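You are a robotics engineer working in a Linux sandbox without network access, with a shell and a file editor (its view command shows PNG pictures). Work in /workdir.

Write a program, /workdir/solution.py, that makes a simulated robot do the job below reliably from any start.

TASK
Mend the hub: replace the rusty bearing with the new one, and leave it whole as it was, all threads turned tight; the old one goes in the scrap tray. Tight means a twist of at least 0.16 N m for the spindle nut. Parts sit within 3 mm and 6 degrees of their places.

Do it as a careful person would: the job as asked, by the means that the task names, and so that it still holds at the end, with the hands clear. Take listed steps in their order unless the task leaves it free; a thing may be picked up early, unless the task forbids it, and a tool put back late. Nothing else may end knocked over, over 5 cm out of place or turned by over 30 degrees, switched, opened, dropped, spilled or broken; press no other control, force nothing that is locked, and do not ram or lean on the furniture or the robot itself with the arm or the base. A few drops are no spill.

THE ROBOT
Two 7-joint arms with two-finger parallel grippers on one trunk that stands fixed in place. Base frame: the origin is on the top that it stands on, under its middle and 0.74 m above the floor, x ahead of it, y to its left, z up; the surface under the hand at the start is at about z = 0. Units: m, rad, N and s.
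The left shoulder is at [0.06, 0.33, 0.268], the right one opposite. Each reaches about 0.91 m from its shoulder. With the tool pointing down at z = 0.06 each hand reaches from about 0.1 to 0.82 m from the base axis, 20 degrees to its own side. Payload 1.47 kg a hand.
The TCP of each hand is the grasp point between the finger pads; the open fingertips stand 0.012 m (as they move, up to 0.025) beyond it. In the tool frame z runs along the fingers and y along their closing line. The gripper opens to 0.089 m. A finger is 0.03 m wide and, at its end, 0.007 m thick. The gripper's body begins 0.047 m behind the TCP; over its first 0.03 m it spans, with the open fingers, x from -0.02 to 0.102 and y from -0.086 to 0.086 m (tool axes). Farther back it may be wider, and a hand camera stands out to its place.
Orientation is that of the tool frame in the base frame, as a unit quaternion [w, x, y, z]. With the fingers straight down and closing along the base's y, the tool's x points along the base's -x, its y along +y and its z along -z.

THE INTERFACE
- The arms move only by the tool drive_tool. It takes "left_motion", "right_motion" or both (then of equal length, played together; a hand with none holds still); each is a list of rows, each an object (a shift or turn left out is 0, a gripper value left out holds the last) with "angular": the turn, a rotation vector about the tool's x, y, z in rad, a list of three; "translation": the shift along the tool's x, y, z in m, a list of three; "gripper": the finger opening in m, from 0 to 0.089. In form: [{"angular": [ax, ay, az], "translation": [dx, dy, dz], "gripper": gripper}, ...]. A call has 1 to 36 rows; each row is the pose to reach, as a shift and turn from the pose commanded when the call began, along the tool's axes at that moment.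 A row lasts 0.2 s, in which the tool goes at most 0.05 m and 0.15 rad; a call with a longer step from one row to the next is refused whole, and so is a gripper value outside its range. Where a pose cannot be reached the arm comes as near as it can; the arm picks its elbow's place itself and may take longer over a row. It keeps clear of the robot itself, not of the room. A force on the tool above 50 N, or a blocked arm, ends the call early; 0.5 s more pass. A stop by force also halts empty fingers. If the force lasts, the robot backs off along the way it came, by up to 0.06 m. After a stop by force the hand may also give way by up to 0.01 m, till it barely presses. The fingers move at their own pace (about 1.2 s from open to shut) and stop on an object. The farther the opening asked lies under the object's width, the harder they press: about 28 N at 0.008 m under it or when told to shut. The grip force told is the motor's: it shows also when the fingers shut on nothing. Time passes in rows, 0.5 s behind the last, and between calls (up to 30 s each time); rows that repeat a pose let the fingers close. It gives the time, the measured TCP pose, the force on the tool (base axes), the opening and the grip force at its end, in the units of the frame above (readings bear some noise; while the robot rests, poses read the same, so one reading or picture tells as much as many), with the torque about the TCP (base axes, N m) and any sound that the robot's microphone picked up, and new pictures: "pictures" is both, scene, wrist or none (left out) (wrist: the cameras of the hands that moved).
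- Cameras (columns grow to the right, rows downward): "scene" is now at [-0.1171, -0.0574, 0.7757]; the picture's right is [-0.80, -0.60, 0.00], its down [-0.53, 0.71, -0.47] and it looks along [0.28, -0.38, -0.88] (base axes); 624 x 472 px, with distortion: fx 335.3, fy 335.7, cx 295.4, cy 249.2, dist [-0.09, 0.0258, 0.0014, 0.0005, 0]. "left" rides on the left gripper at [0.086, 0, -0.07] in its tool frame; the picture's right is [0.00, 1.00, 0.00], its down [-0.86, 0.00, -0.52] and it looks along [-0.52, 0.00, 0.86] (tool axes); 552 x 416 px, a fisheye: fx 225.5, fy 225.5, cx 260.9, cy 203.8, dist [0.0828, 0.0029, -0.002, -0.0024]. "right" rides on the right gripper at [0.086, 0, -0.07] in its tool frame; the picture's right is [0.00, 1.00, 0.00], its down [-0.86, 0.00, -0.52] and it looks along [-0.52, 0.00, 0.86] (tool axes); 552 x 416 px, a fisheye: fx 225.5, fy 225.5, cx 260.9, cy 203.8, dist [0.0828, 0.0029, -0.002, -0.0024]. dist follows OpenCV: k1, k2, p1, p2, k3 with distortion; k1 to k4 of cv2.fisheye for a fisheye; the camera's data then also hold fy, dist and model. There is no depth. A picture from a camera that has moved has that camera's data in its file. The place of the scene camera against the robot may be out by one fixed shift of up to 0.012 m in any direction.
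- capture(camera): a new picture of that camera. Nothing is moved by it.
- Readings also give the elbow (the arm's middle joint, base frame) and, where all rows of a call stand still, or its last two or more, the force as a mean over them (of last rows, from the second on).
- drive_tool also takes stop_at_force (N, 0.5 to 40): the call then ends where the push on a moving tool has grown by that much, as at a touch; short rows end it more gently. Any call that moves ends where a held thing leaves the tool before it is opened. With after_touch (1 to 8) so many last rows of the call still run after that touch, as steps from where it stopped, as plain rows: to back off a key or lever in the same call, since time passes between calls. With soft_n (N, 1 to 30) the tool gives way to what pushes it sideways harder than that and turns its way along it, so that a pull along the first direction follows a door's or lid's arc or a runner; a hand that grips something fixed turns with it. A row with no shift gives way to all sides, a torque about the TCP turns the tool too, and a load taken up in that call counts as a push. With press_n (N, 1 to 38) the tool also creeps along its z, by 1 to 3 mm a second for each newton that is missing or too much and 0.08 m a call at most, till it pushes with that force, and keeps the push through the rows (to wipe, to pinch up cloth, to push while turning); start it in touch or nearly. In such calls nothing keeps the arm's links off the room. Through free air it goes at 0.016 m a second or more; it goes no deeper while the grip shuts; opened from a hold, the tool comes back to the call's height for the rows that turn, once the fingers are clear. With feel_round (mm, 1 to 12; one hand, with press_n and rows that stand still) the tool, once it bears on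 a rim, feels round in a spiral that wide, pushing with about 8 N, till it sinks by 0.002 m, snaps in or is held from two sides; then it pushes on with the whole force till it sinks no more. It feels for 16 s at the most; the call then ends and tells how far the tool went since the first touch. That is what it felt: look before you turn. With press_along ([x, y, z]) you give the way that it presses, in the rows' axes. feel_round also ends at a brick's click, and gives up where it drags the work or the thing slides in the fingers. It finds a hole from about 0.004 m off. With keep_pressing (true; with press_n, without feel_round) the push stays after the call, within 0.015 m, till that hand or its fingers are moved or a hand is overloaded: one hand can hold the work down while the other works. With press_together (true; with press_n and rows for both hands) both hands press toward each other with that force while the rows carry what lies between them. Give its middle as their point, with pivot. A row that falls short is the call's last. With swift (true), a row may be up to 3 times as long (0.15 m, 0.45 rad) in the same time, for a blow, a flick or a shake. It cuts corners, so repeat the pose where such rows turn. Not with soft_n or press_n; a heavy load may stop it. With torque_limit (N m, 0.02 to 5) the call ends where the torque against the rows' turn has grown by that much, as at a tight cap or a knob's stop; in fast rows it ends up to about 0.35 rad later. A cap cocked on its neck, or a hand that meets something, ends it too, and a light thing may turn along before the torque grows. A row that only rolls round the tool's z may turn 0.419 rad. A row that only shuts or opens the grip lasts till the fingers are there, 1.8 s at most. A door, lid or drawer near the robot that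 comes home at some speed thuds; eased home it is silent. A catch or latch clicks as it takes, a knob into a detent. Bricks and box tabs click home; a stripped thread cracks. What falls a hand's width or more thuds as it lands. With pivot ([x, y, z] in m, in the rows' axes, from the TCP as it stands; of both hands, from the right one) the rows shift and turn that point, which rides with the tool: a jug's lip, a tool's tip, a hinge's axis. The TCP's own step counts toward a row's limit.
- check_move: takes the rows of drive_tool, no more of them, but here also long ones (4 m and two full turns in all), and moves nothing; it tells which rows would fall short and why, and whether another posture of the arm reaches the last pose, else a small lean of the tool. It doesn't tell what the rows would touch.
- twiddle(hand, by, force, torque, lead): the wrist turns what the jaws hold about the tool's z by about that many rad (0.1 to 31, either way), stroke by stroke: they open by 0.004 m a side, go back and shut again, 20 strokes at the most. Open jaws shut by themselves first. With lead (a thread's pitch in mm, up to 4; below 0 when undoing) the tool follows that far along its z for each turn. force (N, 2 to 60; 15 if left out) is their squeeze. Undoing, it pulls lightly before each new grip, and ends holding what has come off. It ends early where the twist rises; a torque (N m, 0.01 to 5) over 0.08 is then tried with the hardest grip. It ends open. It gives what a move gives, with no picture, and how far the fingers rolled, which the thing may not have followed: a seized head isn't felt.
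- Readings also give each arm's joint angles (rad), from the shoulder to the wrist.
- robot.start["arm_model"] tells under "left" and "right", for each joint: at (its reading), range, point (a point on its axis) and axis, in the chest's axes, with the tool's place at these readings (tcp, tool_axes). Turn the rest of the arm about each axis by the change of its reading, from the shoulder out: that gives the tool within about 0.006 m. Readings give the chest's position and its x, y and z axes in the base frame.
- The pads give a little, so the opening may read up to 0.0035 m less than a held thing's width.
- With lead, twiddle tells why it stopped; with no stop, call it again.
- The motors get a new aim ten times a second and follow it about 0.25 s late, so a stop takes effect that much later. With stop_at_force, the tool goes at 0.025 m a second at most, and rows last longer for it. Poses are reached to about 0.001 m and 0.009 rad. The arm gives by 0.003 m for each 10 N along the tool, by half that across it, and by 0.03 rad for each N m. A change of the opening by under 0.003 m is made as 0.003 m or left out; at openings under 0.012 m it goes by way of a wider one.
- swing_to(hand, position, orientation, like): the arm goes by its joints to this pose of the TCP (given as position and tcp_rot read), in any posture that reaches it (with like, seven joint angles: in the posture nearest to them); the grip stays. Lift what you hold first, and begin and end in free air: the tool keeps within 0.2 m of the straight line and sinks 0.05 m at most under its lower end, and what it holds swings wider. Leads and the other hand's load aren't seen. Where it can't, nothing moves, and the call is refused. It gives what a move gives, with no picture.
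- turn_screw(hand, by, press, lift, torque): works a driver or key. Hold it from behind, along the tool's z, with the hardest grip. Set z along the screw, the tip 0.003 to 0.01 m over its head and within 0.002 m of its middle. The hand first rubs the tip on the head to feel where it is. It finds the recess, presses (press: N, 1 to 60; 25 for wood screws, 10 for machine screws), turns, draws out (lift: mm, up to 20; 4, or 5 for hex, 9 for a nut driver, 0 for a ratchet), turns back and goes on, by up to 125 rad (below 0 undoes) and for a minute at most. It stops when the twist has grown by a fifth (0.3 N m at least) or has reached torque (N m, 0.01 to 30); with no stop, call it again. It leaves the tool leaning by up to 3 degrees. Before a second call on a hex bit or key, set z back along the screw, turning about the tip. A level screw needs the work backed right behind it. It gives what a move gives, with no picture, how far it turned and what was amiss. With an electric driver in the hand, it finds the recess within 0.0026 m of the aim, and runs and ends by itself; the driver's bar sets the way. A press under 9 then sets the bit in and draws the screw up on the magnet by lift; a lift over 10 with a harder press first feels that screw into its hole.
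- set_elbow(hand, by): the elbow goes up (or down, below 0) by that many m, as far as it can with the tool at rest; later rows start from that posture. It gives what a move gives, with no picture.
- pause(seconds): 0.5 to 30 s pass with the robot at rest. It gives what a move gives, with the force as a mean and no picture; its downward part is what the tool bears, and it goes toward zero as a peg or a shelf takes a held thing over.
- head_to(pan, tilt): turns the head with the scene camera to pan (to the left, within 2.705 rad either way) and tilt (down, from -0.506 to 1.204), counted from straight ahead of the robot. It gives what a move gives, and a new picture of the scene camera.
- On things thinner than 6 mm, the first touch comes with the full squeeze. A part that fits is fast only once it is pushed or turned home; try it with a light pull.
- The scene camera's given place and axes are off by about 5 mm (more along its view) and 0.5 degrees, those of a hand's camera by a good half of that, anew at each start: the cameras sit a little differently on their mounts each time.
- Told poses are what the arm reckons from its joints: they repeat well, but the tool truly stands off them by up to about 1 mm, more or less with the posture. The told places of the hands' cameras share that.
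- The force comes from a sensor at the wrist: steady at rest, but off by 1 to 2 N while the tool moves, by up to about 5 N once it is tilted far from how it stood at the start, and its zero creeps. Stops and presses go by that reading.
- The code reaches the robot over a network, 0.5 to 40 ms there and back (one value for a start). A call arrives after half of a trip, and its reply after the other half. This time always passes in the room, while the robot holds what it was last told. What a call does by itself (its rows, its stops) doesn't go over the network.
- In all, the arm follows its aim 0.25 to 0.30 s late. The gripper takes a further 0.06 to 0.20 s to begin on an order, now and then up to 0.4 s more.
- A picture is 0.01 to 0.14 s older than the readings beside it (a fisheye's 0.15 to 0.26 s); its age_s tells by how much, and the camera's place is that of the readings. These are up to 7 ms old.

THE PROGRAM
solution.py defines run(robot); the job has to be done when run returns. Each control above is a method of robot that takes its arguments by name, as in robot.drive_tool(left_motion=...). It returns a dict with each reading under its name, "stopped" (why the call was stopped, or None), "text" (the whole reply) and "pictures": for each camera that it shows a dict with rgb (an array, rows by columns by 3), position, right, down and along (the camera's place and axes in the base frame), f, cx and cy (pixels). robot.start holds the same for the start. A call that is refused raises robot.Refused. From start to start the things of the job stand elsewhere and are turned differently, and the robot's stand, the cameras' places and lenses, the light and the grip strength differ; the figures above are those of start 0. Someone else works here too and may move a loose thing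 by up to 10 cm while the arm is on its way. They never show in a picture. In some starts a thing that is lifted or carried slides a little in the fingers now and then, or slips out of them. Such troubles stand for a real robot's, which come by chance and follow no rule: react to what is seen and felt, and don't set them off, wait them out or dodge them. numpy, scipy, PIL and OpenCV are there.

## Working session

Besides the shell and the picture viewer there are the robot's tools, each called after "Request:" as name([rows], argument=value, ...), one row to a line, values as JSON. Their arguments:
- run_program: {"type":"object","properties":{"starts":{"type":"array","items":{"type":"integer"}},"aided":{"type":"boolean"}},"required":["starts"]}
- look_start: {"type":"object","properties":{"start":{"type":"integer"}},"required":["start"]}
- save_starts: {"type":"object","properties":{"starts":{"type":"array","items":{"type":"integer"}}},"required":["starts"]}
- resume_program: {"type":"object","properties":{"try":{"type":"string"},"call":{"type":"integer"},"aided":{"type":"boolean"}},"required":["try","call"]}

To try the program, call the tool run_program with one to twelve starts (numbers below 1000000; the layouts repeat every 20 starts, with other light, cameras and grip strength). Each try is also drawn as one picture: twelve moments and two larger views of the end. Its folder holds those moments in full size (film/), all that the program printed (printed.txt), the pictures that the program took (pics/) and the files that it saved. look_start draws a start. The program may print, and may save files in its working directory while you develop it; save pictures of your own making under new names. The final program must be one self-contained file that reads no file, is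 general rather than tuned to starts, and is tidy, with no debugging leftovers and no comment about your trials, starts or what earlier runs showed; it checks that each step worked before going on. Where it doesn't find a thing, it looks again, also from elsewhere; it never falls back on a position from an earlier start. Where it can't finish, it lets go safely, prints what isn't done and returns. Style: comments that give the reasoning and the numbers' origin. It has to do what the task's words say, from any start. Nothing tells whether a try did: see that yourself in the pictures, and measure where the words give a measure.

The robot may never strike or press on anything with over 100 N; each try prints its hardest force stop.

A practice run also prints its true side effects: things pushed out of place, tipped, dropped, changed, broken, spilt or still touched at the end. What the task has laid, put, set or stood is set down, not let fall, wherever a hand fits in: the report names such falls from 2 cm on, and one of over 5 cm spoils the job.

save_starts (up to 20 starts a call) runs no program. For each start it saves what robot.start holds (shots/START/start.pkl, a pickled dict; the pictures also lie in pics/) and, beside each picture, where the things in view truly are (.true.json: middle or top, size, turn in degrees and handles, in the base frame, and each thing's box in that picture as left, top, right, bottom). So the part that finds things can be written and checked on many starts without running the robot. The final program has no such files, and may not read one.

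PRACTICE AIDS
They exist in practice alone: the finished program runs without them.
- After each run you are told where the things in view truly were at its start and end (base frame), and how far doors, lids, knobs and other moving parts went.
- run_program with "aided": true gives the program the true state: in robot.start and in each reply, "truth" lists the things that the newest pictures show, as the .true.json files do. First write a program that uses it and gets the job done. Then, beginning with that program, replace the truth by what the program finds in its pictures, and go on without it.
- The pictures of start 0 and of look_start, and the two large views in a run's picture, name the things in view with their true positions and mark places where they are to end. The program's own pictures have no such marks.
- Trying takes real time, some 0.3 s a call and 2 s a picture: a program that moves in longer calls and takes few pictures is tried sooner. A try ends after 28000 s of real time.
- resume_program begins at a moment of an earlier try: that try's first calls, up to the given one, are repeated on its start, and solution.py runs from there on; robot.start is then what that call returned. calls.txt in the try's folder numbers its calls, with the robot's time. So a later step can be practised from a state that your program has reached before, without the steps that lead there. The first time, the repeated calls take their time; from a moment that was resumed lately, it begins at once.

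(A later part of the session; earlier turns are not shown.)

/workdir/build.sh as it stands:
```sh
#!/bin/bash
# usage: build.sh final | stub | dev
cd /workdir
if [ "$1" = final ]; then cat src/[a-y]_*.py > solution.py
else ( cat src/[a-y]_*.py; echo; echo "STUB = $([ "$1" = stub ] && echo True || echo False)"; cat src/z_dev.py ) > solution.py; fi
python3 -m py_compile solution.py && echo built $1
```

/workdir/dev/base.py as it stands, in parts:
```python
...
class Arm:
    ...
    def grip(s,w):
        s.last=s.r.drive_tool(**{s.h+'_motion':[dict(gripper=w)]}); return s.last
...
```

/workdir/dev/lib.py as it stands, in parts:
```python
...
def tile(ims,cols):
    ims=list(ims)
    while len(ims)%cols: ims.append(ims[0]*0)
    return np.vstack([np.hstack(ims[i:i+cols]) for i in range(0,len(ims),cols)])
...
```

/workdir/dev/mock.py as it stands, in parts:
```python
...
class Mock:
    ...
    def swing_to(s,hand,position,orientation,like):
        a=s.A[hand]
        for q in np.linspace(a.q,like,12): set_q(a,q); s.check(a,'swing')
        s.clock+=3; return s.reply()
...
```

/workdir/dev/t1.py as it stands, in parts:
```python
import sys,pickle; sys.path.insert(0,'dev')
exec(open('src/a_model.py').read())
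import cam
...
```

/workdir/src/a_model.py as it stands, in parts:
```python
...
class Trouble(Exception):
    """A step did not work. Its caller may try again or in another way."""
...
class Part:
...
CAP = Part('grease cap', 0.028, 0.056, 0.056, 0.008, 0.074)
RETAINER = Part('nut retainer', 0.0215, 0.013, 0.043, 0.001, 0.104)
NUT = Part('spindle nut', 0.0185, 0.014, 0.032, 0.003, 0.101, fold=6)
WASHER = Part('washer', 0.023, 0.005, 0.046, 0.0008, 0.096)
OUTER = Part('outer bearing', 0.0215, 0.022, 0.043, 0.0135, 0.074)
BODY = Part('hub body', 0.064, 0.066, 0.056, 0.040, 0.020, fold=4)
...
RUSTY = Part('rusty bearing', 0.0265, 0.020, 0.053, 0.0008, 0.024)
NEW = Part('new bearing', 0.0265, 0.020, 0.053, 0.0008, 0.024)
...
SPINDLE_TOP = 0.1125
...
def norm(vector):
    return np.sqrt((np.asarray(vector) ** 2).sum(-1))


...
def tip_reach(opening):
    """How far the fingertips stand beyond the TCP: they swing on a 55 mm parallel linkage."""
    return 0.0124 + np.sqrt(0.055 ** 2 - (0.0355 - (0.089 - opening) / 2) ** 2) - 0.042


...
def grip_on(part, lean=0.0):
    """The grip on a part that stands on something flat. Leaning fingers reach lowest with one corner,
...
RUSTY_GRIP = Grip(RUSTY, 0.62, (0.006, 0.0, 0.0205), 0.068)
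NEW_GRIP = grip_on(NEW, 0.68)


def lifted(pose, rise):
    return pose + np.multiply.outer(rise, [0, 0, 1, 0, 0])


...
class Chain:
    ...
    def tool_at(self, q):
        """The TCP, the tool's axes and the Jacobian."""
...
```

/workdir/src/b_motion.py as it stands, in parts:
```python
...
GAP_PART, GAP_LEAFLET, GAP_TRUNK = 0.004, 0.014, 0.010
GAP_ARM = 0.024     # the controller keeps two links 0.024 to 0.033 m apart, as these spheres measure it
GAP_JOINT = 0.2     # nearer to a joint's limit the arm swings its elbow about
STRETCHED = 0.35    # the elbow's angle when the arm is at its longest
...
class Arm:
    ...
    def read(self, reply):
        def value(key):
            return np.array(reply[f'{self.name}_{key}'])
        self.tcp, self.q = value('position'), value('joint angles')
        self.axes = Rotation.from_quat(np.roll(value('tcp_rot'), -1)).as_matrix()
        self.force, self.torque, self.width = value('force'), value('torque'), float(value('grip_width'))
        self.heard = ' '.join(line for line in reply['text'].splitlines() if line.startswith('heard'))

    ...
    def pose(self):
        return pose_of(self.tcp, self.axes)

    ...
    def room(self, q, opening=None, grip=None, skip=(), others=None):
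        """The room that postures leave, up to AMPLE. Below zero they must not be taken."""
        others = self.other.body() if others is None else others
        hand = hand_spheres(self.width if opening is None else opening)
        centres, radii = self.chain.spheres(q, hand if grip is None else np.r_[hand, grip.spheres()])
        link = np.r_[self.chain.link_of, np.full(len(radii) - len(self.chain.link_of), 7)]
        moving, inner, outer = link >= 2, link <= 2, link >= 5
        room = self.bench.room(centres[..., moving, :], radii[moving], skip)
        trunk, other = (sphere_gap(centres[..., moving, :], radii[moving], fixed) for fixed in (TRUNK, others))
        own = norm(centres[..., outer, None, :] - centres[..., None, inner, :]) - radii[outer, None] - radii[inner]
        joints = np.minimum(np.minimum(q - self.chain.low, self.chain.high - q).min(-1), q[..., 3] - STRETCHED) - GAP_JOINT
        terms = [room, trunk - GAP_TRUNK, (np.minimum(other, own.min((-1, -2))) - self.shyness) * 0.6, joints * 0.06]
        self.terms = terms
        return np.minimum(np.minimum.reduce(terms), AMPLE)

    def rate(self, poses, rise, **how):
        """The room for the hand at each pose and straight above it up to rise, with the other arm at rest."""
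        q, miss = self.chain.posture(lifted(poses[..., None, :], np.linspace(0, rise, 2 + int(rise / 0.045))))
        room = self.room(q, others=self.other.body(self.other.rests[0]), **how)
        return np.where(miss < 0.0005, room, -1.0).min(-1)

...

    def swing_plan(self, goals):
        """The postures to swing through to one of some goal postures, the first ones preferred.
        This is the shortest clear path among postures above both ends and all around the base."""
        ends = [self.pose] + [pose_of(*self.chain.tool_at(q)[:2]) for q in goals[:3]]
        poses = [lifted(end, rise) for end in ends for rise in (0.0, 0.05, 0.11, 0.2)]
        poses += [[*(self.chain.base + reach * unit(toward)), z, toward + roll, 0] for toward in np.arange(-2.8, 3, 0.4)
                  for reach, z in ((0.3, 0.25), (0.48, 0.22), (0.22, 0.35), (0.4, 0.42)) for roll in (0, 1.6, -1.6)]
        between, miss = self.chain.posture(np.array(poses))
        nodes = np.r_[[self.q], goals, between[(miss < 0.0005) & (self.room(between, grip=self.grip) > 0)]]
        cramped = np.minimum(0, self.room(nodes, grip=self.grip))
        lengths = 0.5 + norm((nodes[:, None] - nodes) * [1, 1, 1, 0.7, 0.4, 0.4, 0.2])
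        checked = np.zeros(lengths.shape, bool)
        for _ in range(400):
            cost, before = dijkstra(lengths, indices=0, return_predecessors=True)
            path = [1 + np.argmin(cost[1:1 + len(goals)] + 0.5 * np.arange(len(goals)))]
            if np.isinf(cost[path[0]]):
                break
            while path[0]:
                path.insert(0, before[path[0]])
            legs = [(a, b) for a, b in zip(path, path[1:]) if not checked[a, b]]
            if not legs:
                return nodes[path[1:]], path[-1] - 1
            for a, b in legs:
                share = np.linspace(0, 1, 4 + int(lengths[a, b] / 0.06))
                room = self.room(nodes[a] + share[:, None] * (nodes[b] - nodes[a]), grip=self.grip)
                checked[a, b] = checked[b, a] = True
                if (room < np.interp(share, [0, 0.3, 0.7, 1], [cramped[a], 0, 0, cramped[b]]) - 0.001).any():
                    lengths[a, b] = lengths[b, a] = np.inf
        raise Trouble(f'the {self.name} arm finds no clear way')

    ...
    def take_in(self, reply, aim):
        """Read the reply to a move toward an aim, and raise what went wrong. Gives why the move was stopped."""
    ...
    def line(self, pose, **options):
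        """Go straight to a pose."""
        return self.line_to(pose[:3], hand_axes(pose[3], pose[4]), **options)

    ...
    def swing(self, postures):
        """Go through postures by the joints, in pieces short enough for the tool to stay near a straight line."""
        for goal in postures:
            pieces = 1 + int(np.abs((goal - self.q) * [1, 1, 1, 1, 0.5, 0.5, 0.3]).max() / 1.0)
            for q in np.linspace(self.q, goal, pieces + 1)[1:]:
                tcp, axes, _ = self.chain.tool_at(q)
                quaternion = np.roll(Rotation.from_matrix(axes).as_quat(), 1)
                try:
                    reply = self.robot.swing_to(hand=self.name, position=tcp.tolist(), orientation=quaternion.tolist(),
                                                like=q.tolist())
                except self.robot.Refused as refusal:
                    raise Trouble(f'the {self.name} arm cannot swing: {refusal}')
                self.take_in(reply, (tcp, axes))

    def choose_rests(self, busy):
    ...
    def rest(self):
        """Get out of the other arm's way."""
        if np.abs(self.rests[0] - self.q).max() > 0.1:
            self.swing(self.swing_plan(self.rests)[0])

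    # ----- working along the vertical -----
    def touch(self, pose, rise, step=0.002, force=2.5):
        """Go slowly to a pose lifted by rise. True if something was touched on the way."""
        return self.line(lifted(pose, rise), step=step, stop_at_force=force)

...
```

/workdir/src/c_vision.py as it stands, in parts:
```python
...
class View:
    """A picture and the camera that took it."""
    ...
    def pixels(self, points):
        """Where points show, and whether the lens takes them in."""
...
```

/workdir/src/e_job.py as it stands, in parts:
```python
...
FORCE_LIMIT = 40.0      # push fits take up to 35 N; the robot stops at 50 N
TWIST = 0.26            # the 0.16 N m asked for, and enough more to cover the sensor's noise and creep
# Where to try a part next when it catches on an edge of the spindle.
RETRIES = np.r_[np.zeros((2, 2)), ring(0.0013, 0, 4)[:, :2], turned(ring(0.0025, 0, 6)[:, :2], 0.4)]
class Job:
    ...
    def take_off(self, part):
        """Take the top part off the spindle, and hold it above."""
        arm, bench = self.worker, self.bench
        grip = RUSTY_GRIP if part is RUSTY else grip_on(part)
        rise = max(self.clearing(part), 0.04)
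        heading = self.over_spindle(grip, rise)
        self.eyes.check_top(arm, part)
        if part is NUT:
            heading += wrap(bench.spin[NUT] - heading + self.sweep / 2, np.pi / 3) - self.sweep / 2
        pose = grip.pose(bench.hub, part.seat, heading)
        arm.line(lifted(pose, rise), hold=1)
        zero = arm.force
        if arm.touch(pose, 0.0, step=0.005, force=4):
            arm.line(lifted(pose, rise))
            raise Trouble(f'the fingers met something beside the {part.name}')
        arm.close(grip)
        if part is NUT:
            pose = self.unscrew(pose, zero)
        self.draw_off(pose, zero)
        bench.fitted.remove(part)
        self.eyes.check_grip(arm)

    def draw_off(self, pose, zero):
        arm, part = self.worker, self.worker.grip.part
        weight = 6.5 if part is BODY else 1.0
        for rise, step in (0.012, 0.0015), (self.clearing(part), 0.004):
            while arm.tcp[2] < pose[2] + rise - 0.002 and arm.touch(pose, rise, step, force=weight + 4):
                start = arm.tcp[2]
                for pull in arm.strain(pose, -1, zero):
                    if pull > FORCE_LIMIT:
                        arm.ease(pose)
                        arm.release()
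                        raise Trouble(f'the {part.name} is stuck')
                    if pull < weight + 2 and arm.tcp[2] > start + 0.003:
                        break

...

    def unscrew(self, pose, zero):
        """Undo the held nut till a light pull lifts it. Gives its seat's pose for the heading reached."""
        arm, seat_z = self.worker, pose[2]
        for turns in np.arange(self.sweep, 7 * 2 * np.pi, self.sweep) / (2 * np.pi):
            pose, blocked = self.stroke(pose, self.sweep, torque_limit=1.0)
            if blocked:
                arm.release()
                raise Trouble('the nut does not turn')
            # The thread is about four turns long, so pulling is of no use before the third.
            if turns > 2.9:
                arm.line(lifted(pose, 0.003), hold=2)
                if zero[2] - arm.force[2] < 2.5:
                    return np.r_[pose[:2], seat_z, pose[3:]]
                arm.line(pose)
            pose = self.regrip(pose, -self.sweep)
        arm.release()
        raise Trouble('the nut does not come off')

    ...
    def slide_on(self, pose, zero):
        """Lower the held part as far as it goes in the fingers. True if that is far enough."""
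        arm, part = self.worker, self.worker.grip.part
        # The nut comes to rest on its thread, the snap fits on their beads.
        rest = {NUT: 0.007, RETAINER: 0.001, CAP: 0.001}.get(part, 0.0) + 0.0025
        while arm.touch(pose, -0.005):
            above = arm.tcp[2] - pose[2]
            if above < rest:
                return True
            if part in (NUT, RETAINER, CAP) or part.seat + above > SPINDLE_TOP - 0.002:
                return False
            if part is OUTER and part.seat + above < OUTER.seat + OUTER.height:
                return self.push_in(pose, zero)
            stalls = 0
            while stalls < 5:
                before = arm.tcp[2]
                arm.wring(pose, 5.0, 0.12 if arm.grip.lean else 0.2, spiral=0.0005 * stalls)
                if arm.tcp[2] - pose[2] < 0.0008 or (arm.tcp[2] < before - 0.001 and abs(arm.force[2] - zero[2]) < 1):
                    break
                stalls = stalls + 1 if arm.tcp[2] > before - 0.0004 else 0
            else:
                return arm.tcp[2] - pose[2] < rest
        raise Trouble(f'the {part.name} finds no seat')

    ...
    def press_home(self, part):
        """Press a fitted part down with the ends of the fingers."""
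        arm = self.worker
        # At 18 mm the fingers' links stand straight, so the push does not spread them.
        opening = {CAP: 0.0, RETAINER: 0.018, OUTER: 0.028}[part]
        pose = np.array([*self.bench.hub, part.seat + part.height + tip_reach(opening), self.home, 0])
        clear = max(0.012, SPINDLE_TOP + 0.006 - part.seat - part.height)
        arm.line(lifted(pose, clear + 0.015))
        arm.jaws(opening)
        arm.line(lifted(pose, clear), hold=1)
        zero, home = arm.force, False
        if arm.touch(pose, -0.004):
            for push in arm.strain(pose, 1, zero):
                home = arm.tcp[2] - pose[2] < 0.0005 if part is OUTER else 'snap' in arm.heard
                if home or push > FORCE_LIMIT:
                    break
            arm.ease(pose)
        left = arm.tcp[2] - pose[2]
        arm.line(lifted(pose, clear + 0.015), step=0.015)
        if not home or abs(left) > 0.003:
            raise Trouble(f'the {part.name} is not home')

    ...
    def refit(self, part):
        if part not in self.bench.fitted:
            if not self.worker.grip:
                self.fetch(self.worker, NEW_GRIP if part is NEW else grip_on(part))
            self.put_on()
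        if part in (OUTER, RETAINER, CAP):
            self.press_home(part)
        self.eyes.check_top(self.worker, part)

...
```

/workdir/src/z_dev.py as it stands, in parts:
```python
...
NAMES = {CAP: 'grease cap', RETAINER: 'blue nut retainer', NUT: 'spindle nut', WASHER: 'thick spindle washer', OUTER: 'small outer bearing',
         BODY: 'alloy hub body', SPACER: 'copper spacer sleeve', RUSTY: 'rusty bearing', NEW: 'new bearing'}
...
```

```bash
cd /workdir; python3 - <<'EOF'
def sub(p,*pairs):
    s=open(p).read()
    for a,b in pairs:
        assert s.count(a)==1,(p,a,s.count(a)); s=s.replace(a,b)
    open(p,'w').write(s)
open('dev/sub.py','w').write('''def sub(p,*pairs):
    s=open(p).read()
    for a,b in pairs:
        assert s.count(a)==1,(p,a,s.count(a)); s=s.replace(a,b)
    open(p,'w').write(s)
''')
sub('src/a_model.py',
("WASHER = Part('washer', 0.023, 0.005, 0.046, 0.0008, 0.096)","WASHER = Part('washer', 0.023, 0.005, 0.046, 0.0004, 0.096)"),
("NEW_GRIP = grip_on(NEW, 0.68)\n","""NEW_GRIP = grip_on(NEW, 0.68)
# The washer overhangs the outer bearing, so on the spindle the rounded fingertips can go past its foot.
WASHER_GRIP = replace(grip_on(WASHER), foot=(0.0, 0.0, tip_reach(WASHER.width) - 0.0012))
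"""))
sub('src/b_motion.py',
("GAP_JOINT = 0.2 ","GAP_COLUMN = 0.139  # and it keeps a wrist's axis 0.135 m from the other arm's upright part\nGAP_JOINT = 0.2 "),
("""        terms = [room, trunk - GAP_TRUNK, (np.minimum(other, own.min((-1, -2))) - self.shyness) * 0.6, joints * 0.06]
""","""        column = norm(centres[..., link == 6, :2][..., -3:, :] - self.other.chain.base).min(-1) - GAP_COLUMN + GAP_ARM
        terms = [room, trunk - GAP_TRUNK, (np.minimum.reduce([other, column, own.min((-1, -2))]) - self.shyness) * 0.6, joints * 0.06]
"""),
("2 + int(rise / 0.045)","2 + int(rise / 0.035)"),
("""    def swing_plan(self, goals):""","""    def swing_plan(self, goals, preference=0.5):"""),
("""cost[1:1 + len(goals)] + 0.5 * np.arange(len(goals)))]""","""cost[1:1 + len(goals)] + preference * np.arange(len(goals)))]"""),
("""        checked = np.zeros(lengths.shape, bool)
""","""        lengths[:, cramped < -0.003] = np.inf
        checked = np.zeros(lengths.shape, bool)
"""),
("""        \"\"\"Go through postures by the joints, in pieces short enough for the tool to stay near a straight line.\"\"\"
        for goal in postures:
            pieces = 1 + int(np.abs((goal - self.q) * [1, 1, 1, 1, 0.5, 0.5, 0.3]).max() / 1.0)
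            for q in np.linspace(self.q, goal, pieces + 1)[1:]:
                tcp, axes, _ = self.chain.tool_at(q)
                quaternion = np.roll(Rotation.from_matrix(axes).as_quat(), 1)
                try:
                    reply = self.robot.swing_to(hand=self.name, position=tcp.tolist(), orientation=quaternion.tolist(),
                                                like=q.tolist())
                except self.robot.Refused as refusal:
                    raise Trouble(f'the {self.name} arm cannot swing: {refusal}')
                self.take_in(reply, (tcp, axes))
""","""        \"\"\"Go through postures by the joints. The controller refuses a piece on which the tool would stray
        from the straight line or a held part would tip; then shorter pieces do.\"\"\"
        for goal in postures:
            start, done = self.q, 0.0
            piece = 1 / (1 + int(np.abs((goal - start) * [1, 1, 1, 1, 0.5, 0.5, 0.3]).max()))
            while done < 0.999:
                q = start + (goal - start) * min(1.0, done + piece)
                tcp, axes, _ = self.chain.tool_at(q)
                quaternion = np.roll(Rotation.from_matrix(axes).as_quat(), 1)
                try:
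                    reply = self.robot.swing_to(hand=self.name, position=tcp.tolist(), orientation=quaternion.tolist(),
                                                like=q.tolist())
                except self.robot.Refused as refusal:
                    if piece < 0.05:
                        raise Trouble(f'the {self.name} arm cannot swing: {refusal}')
                    piece /= 2
                else:
                    self.take_in(reply, (tcp, axes))
                    done += piece
"""),
("""            self.swing(self.swing_plan(self.rests)[0])
""","""            postures, index = self.swing_plan(self.rests, preference=10.0)
            self.swing(postures)
            self.rests = np.roll(self.rests, -index, 0)
"""))
sub('src/e_job.py',
("grip = RUSTY_GRIP if part is RUSTY else grip_on(part)\n        rise","grip = {RUSTY: RUSTY_GRIP, WASHER: WASHER_GRIP}.get(part, grip_on(part))\n        rise"),
("""                arm.line(lifted(pose, 0.003), hold=2)
                if zero[2] - arm.force[2] < 2.5:
""","""                height = arm.tcp[2]
                arm.line(np.r_[pose[:2], height + 0.004, pose[3:]], hold=2)
                if arm.tcp[2] > height + 0.002:
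"""),
("pose = self.unscrew(pose, zero)","pose = self.unscrew(pose)"),
("def unscrew(self, pose, zero):","def unscrew(self, pose):"),
("""        # The nut comes to rest on its thread, the snap fits on their beads.
        rest = {NUT: 0.007, RETAINER: 0.001, CAP: 0.001}.get(part, 0.0) + 0.0025
        while arm.touch(pose, -0.005):
            above = arm.tcp[2] - pose[2]
            if above < rest:
                return True
""","""        # The nut comes to rest on its thread, the snap fits on their beads, the hub body on the bearing's rib.
        rest = {NUT: 0.007, RETAINER: 0.001, CAP: 0.001, BODY: 0.007}.get(part, 0.0) + 0.0025
        while arm.touch(pose, -0.005):
            above, load = arm.tcp[2] - pose[2], arm.force - zero
            if above < rest and (above < 0.0025 or norm(load[:2]) < 1.2):
                return True
            if part.seat + above < SPINDLE_TOP - 0.004 and norm(load[:2]) >= 1.2 and shifts < 5:
                # The spindle is in the bore and pushes the part toward its axis.
                pose[:2], shifts = pose[:2] + 0.0005 * load[:2] / norm(load[:2]), shifts + 1
                continue
            if above < rest:
                return True
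"""),
("""        arm, part = self.worker, self.worker.grip.part
        # The nut comes""","""        arm, part, shifts = self.worker, self.worker.grip.part, 0
        # The nut comes"""),
("""        opening = {CAP: 0.0, RETAINER: 0.018, OUTER: 0.028}[part]
""","""        opening, limit = PRESSES[part]
"""),
("""        # At 18 mm the fingers' links stand straight, so the push does not spread them.
""",""),
("""                home = arm.tcp[2] - pose[2] < 0.0005 if part is OUTER else 'snap' in arm.heard
                if home or push > FORCE_LIMIT:
""","""                snaps = part in (CAP, RETAINER)
                home = 'snap' in arm.heard if snaps else push > 21 and arm.tcp[2] - pose[2] < 0.0012
                if home or push > limit:
"""),
("if part in (OUTER, RETAINER, CAP):\n","if part in PRESSES:\n"),
("# Where to try a part next","""# The jaws' opening and the most force for pressing a part home with the fingertips. At 18 mm the fingers'
# links stand straight, so the push does not spread them; above 34 N they slide off the hub body's rim.
PRESSES = {BODY: (0.043, 30.0), OUTER: (0.028, FORCE_LIMIT), RETAINER: (0.018, FORCE_LIMIT), CAP: (0.0, FORCE_LIMIT)}
# Where to try a part next"""))
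EOF
python3 dev/t2.py 028 "refit outer bearing" "outer" 30 | cut -c1-420; python3 dev/t2.py 028 "refit nut retainer" "retain" 30| cut -c1-330;  python3 dev/t2.py 028 "refit grease cap" "cap" 30| cut -c1-330; python3 dev/t2.py 028 "refit new bearing" "new" 14| cut -c1-200
```

```text
028_start1 {-91/0/136} t131.0(1,1) s130.9(4,1) s129.4(6,0) s129.3(8,0) s127.3(9,0) s127.3(12,1) s125.7(13,1) s125.0(17,1) s123.5(18,1) s121.4(18,1) s118.8(17,2) s116.0(18,0) s113.5(18,0) s111.0(18,0) e111.0(0,3) e158.9(1,0) e158.8(1,0) e143.7(1,0) t123.1(1,1) s123.0(4,0) s123.0(8,1) s122.9(11,0) s122.8(14,0) s121.4(16,1) e121.8(1,0) e158.6(0,0) {-91/1/85}
028_start10 {-102/0/135} t131.4(-0,0) s129.3(0,1) s127.3(0,1) s124.8(0,0) s122.5(0,0) s120.1(0,0) s118.3(2,1) s115.2(2,2) s112.9(4,4) s111.1(4,1) e111.2(-0,2) e159.3(1,0) e159.3(1,0) e144.5(1,0) t119.9(2,0) s119.9(5,2) e119.9(2,0) e159.4(1,0) {-102/0/84}
028_start12 {-42/0/137} t130.7(0,0) s130.6(4,3) s128.6(5,1) s128.6(9,4) s126.7(9,0) s126.7(12,2) s124.5(14,1) s124.4(18,4) s122.2(18,1) s120.1(18,1) s116.6(18,1) s114.5(18,0) s111.3(18,1) s110.6(19,1) e110.5(1,1) e158.4(0,0) e158.3(1,0) e143.9(0,1) t121.7(1,1) s121.8(5,1) s121.5(8,0) e121.5(1,1) e159.4(1,0) {-42/1/85}
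028_start13 {168/1/136} t125.4(0,1) s122.5(-0,3) s120.9(0,1) s117.5(0,0) s115.5(-0,1) s112.9(0,1) s110.7(0,1) e110.7(1,2) e158.5(1,0) e158.5(1,1) e143.2(1,0) t120.6(2,0) s120.6(5,1) e120.6(2,0) e158.5(1,0) {168/0/84}
028_start14 {-44/0/135} t132.1(1,1) s131.8(5,2) s130.6(6,1) s129.6(7,1) s129.1(11,1) s127.2(11,1) s126.8(15,2) s125.9(16,1) s124.7(18,2) s123.3(19,1) s121.7(21,1) s119.7(21,0) s117.4(22,1) e117.3(-1,3) e158.8(1,0) e158.8(1,0) e144.0(1,0) t130.5(2,0) s130.4(4,1) s130.3(9,1) s130.0(11,1) s129.0(13,1) s128.5(16,2) s127.6(19,2) s126.6(20,1) s124.0(20,1) s121.7(20,1) s120.1(24,3) e120.3(2,0) e158.8(1,0)
028_start2 {-57/0/136} t131.9(0,1) s129.5(0,0) s127.3(0,0) s125.0(0,0) s122.3(0,0) s119.5(0,0) s117.1(0,0) s114.9(0,0) s112.2(0,0) e112.0(0,1) e158.5(1,0) e159.2(1,0) e143.5(1,0) t120.3(2,0) s120.2(4,0) e120.3(2,1) e158.6(1,0) {-58/0/84}
028_start3 {108/0/135} t132.2(1,0) s132.2(4,1) s131.4(6,1) s130.2(8,0) s130.1(10,1) s128.2(13,1) s127.8(16,1) s126.4(16,1) s125.6(18,1) s122.6(18,0) s120.0(18,0) s117.0(18,0) s114.4(18,0) s112.7(18,0) s110.5(21,1) e110.5(-1,2) e159.9(1,0) e159.7(1,0) e144.4(1,0) t135.5(1,0) s135.4(5,3) s135.4(8,0) s135.3(12,2) s135.3(16,3) s135.3(18,1) s134.5(22,2) s132.7(22,0) s130.1(22,0) s128.0(22,0) s125.3(22,1)
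028_start5 {-122/0/135} t111.6(-2,1) e159.4(0,1) e159.3(0,1) e144.0(1,0) t119.6(1,0) s119.7(5,2) e119.6(1,1) e158.5(0,1) {-121/0/84}
028_start1 {-60/0/130} t138.8(0,0) t141.1(-0,0) t145.9(-0,0) {-60/0/127} t130.3(1,0) e169.8(0,0) e169.8(0,0) e154.4(0,0) t143.7(1,0) s143.6(3,1) s143.5(7,0) s143.5(10,1) s143.4(15,2) s143.3(17,0) s143.2(21,1) s142.1(23,2) e142.3(1,0) e169.3(0,0) {-61/0/111}
028_start10 {-61/0/131} t130.0(1,0) e168.8(0,0) e169.7(0,0) e154.6(0,0) t143.4(1,0) s143.3(4,1) s143.3(8,1) s143.2(11,1) s143.1(15,2) s143.1(18,2) s143.0(22,2) s143.0(25,2) s142.9(28,2) s141.9(31,2) e142.4(1,1) e170.1(-0,0) {-61/0/111}
028_start14 {-31/1/131} t131.5(-0,0) e169.3(-0,0) e169.2(0,0) e154.6(0,0) t143.8(1,0) s143.6(3,0) s143.5(8,2) s143.4(10,0) s143.3(15,1) s142.1(17,2) e142.3(3,1) e168.9(-0,0) {-29/0/111}
028_start2 {-165/0/132} t129.7(0,0) e168.9(0,0) e168.9(0,0) e154.6(0,1) t143.4(1,1) s143.3(3,0) s143.3(8,0) s143.2(11,0) s143.1(14,1) s143.0(18,2) s143.0(21,2) s142.2(23,1) e142.4(1,1) e169.5(-0,0) {-165/0/111}
028_start3 {-44/0/131} t138.6(0,0) t140.8(-0,0) t145.8(-0,0) {-44/1/127} t135.3(0,0) t141.5(0,0) t145.4(0,0) {-43/1/127} t139.5(1,0) t145.1(0,0) {-44/1/127} t138.7(0,2) t141.1(-0,0) t145.4(0,0) {-43/1/127} t130.2(1,0) e168.9(0,0) e168.9(0,0) e153.7(0,0) t143.9(1,0) s143.8(5,1) s143.7(8,0) s143.7(10,0) s143.6(15,2) s143.5(18,2) s
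028_start5 {-135/0/132} t129.4(0,0) e169.4(-0,0) e169.4(-0,1) e154.1(-0,0) t142.6(0,0) s142.5(4,1) s142.4(6,1) s142.3(12,2) s142.2(14,1) s141.3(17,2) e141.5(1,0) e169.2(-0,1) {-135/0/111}
028_start1 {-120/0/157} t106.2(1,0) e181.6(0,0) e181.2(0,0) e167.0(0,0) t157.0(1,0) s157.0(3,0) s156.9(8,0) s156.8(10,0) s155.7(14,1) e155.8(1,0) e181.6(0,0) {-120/1/103}
028_start10 {-43/0/158} t105.5(1,0) e181.1(0,0) e181.6(0,0) e166.6(0,0) t156.5(1,0) s156.4(4,0) s156.4(8,0) s156.3(11,1) s156.2(15,2) s155.4(17,1) s155.3(21,1) s154.4(22,1) e154.5(1,0) e181.3(0,0) {-42/1/102}
028_start14 {-28/0/156} t105.4(1,0) e182.0(1,0) e181.7(1,0) e166.4(1,0) t155.9(1,0) s155.8(4,0) s155.7(8,1) s155.7(11,1) s155.6(16,1) s154.5(16,0) e154.5(1,0) e181.7(1,0) {-27/0/102}
028_start2 {17/0/157} t105.3(1,1) e181.2(1,1) e181.5(0,0) e166.3(1,0) t155.7(1,0) s155.5(6,3) s155.4(8,2) s155.3(12,2) s155.2(15,2) s155.1(18,2) s154.3(22,4) e154.5(2,1) e181.2(1,1) {17/0/102}
028_start3 {-43/0/157} t105.5(1,0) e181.3(0,0) e181.6(0,0) e166.4(1,0) t156.6(1,0) s156.5(4,0) s155.8(8,1) s155.7(11,0) s155.6(14,1) s154.8(17,1) e154.7(2,1) e181.6(1,0) {-43/0/102}
028_start5 {-91/0/157} t105.5(2,0) e181.4(1,0) e181.4(1,0) e166.5(1,0) t154.9(2,0) s154.8(5,2) s154.7(7,1) s154.4(12,1) s153.4(14,0) e153.4(3,1) e181.1(1,0) {-91/0/102}
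028_start1 {14/0/134} t76.3(-0,0) t52.1(1,0) {14/0/34}
028_start10 {151/0/135} t76.2(0,0) t68.2(0,1) w66.1(0,2) t66.0(0,1) w63.8(-1,5) t58.5(-2,5) w57.0(-0,5) t55.1(-1,4) w53.3(-1,5) w51.5(-0,6) t51.4(1,3) {154/0/34}
028_start12 {-117/0/134} t76.3(-0,0) t51.6(1,1) {-117/0/34}
028_start13 {-81/0/134} t75.9(0,0) t67.9(1,1) w65.6(0,3) t61.5(-1,1) w59.7(0,5) t52.9(-1,4) {-82/0/34}
028_start14 {168/0/135} t76.5(0,0) t67.5(1,1) w64.6(0,0) t51.4(2,0) {168/0/34}
028_start2 {-45/0/135} t76.5(-0,0) t51.3(2,1) {-45/0/34}
028_start3 {98/0/134} t76.4(-0,0) t52.6(2,1) {98/0/34}
028_start5 {-115/0/134} t75.6(0,0) t51.2(2,0) {-115/0/34}
028_start9 {-116/0/134} t76.3(0,0) t51.6(1,0) {-116/0/34}
```

```bash
cd /workdir; ./build.sh stub; ls runs/028_start2/pics | head -14 | tr '\n' ' '; cat > dev/pics.py <<'EOF'
"""All hand pictures of runs with their state and truth."""
exec(open('/workdir/dev/lib.py').read())
STUB=False
exec(compile(open('/workdir/src/z_dev.py').read(),'dev','exec'),globals())
import os
PARTS={n:p for p,n in NAMES.items()}; BYNAME={p.name:p for p in NAMES}
def shots(pattern):
    for d in sorted(glob.glob(f'/workdir/runs/{pattern}')):
        D=pickle.load(open(d+'/log.pkl','rb')); files=sorted(glob.glob(d+'/pics/*.png')); files=[f for f in files if not os.path.basename(f).startswith('000')]
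        caps=[(i,e) for i,e in enumerate(D['log'],1) if e.get('cams')]
        assert len(caps)==len(files),(d,len(caps),len(files))
        for (i,e),f in zip(caps,files):
            if e['call']!='capture': continue
            h=e['kw']['camera']; r=e['reply']; st=e['state']
            yield dict(run=d.split('/')[-1],call=i,file=f,hand=h,cam=e['cams'][h],what=e['where'][-3] if e['where'][-2]=='look' else e['where'][-2],where=e['where'],step=e['step'],state=st,start=D['start'],reply=r,
                       tcp=np.array(r[h+'_position']),axes=Rotation.from_quat(np.roll(r[h+'_tcp_rot'],-1)).as_matrix(),width=r[h+'_grip_width'],
                       truth={PARTS.get(t['name'],t['name']):t for t in r.get('truth',[]) if 'centre' in t},grip=st[h]['grip'])
def rgb_of(s): return cv2.imread(s['file'])[...,::-1]
if __name__=='__main__':
    for s in shots(sys.argv[1]): print(s['call'],s['file'][-13:],s['where'][-3:],s['step'],end=' | ')
EOF
python3 dev/pics.py 028_start2 | cut -c1-900; python3 - <<'EOF'
import pickle
L=pickle.load(open('/workdir/runs/028_start2/log.pkl','rb'))['log']
e=[e for e in L if e['call']=='capture'][0]; print(e['cams']); print(e['reply']['truth'][:2])
EOF
```

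```text
built stub
000_left.json 000_left.png 000_right.json 000_right.png 000_scene.json 000_scene.png 001_scene.json 001_scene.png 002_scene.json 002_scene.png 003_scene.json 003_scene.png 004_scene.json 004_scene.png {'left': {'position': array([ 0.2497, -0.235 ,  0.241 ]), 'right': array([-0.9656, -0.26  , -0.0025]), 'down': array([-0.2238,  0.826 ,  0.5172]), 'along': array([-0.1324,  0.5   , -0.8559]), 'f': 225.5, 'cx': 260.9, 'cy': 203.8, 'fy': 225.5, 'dist': array([ 0.0828,  0.0029, -0.002 , -0.0024]), 'model': 'fisheye', 'age_s': 0.237}}
[{'name': 'new bearing', 'centre': [0.204, -0.287, 0.01], 'size': [0.053, 0.053, 0.02], 'yaw': 15.0, 'tilt': 0, 'foot_top_z': [0.0, 0.02]}, {'name': 'alloy hub body', 'centre': [0.222, -0.155, 0.053], 'size': [0.128, 0.128, 0.066], 'yaw': -90.0, 'tilt': 0, 'foot_top_z': [0.02, 0.086]}]Traceback (most recent call last):
  File "/workdir/dev/pics.py", line 20, in <module>
    for s in shots(sys.argv[1]): print(s['call'],s['file'][-13:],s['where'][-3:],s['step'],end=' | ')
             ~~~~~^^^^^^^^^^^^^
  File "/workdir/dev/pics.py", line 16, in shots
    tcp=np.array(r[h+'_position']),axes=Rotation.from_quat(np.roll(r[h+'_tcp_rot'],-1)).as_matrix(),width=r[h+'_grip_width'],
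                 ~^^^^^^^^^^^^^^^
KeyError: 'left_position'
```

```bash
cd /workdir; python3 - <<'EOF'
exec(open('/workdir/dev/sub.py').read())
sub('/workdir/dev/pics.py',("tcp=np.array(r[h+'_position']),axes=Rotation.from_quat(np.roll(r[h+'_tcp_rot'],-1)).as_matrix(),width=r[h+'_grip_width'],","tcp=st[h]['tcp'],axes=st[h]['axes'],width=st[h]['width'],"))
EOF
cat > dev/m1.py <<'EOF'
exec(open('/workdir/dev/pics.py').read().split("if __name__")[0])
# usage: m1.py run what cols size half : crops around the thing of the step
ims=[]; size=int(sys.argv[4]); half=int(sys.argv[5])
for s in shots(sys.argv[1]):
    if not any(w in s['where'] for w in sys.argv[2].split(',')): continue
    if len(sys.argv)>6 and not any(k in s['step'] for k in sys.argv[6].split(',')): continue
    rgb=rgb_of(s); v=View(dict(s['cam'],rgb=rgb),np.zeros((1,4))+[0,0,-5,0.01])
    name=s['step'].split(' ',1)[-1]; p=BYNAME.get(name,RUSTY if name=='scrap' else BODY); t=s['truth'].get(p)
    c=np.array(t['centre']) if t else s['tcp']; u=v.pixels(c)[0]
    M=np.array([[size/2/half,0,size/2-u[0]*size/2/half],[0,size/2/half,size/2-u[1]*size/2/half]])
    im=cv2.warpAffine(rgb[...,::-1],M,(size,size),flags=cv2.INTER_CUBIC); cv2.putText(im,f"{s['run'].split('start')[1]}:{s['call']} {s['where'][-3][:9]}",(2,12),0,0.4,(0,255,255),1); ims.append(im)
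cv2.imwrite('/workdir/pics/m.png',tile(ims[:40],int(sys.argv[3]))); print(len(ims))
EOF
python3 dev/m1.py 028_start2 locate_hub,check_top 6 300 100
```

```text
20
```

View /workdir/pics/m.png

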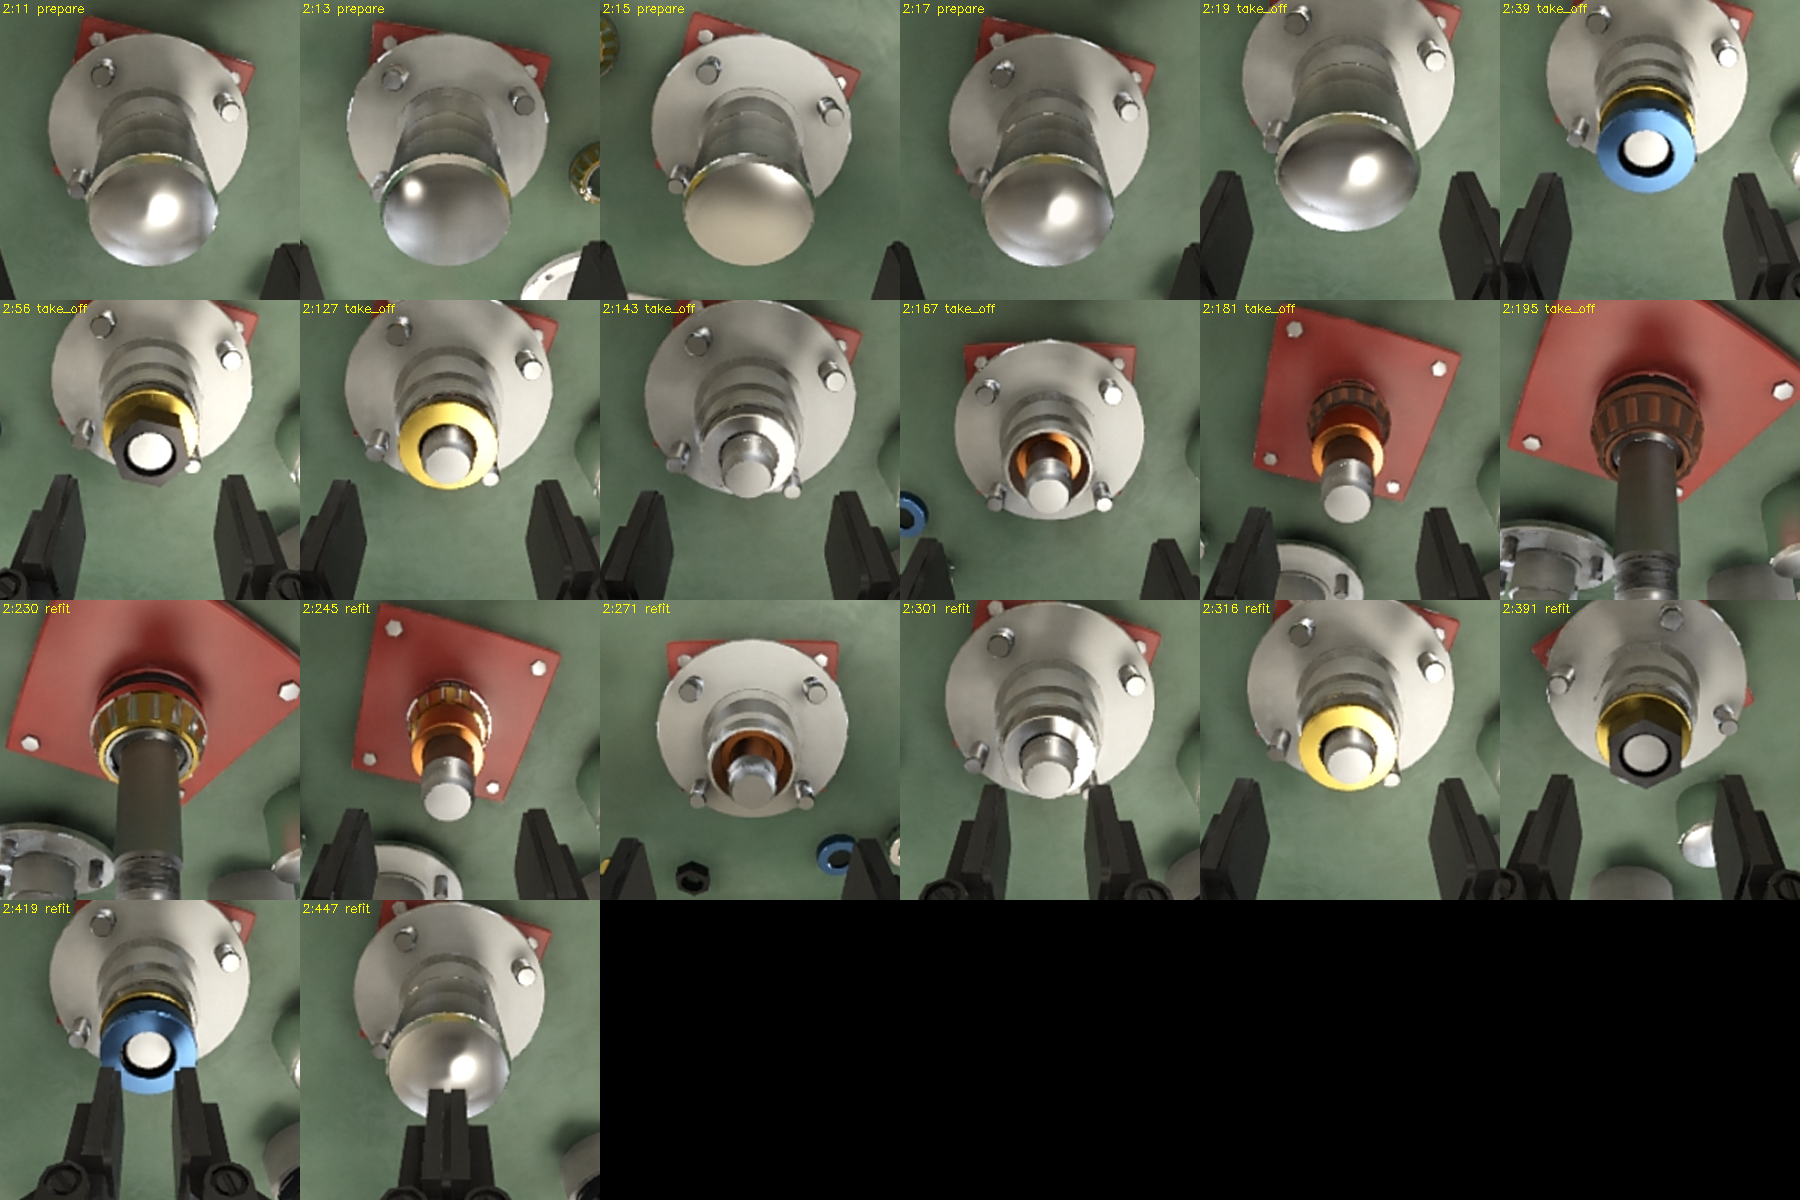

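```bash
cd /workdir; python3 dev/m1.py 028_start3 locate,check_grip 7 270 90
```

```text
30
```

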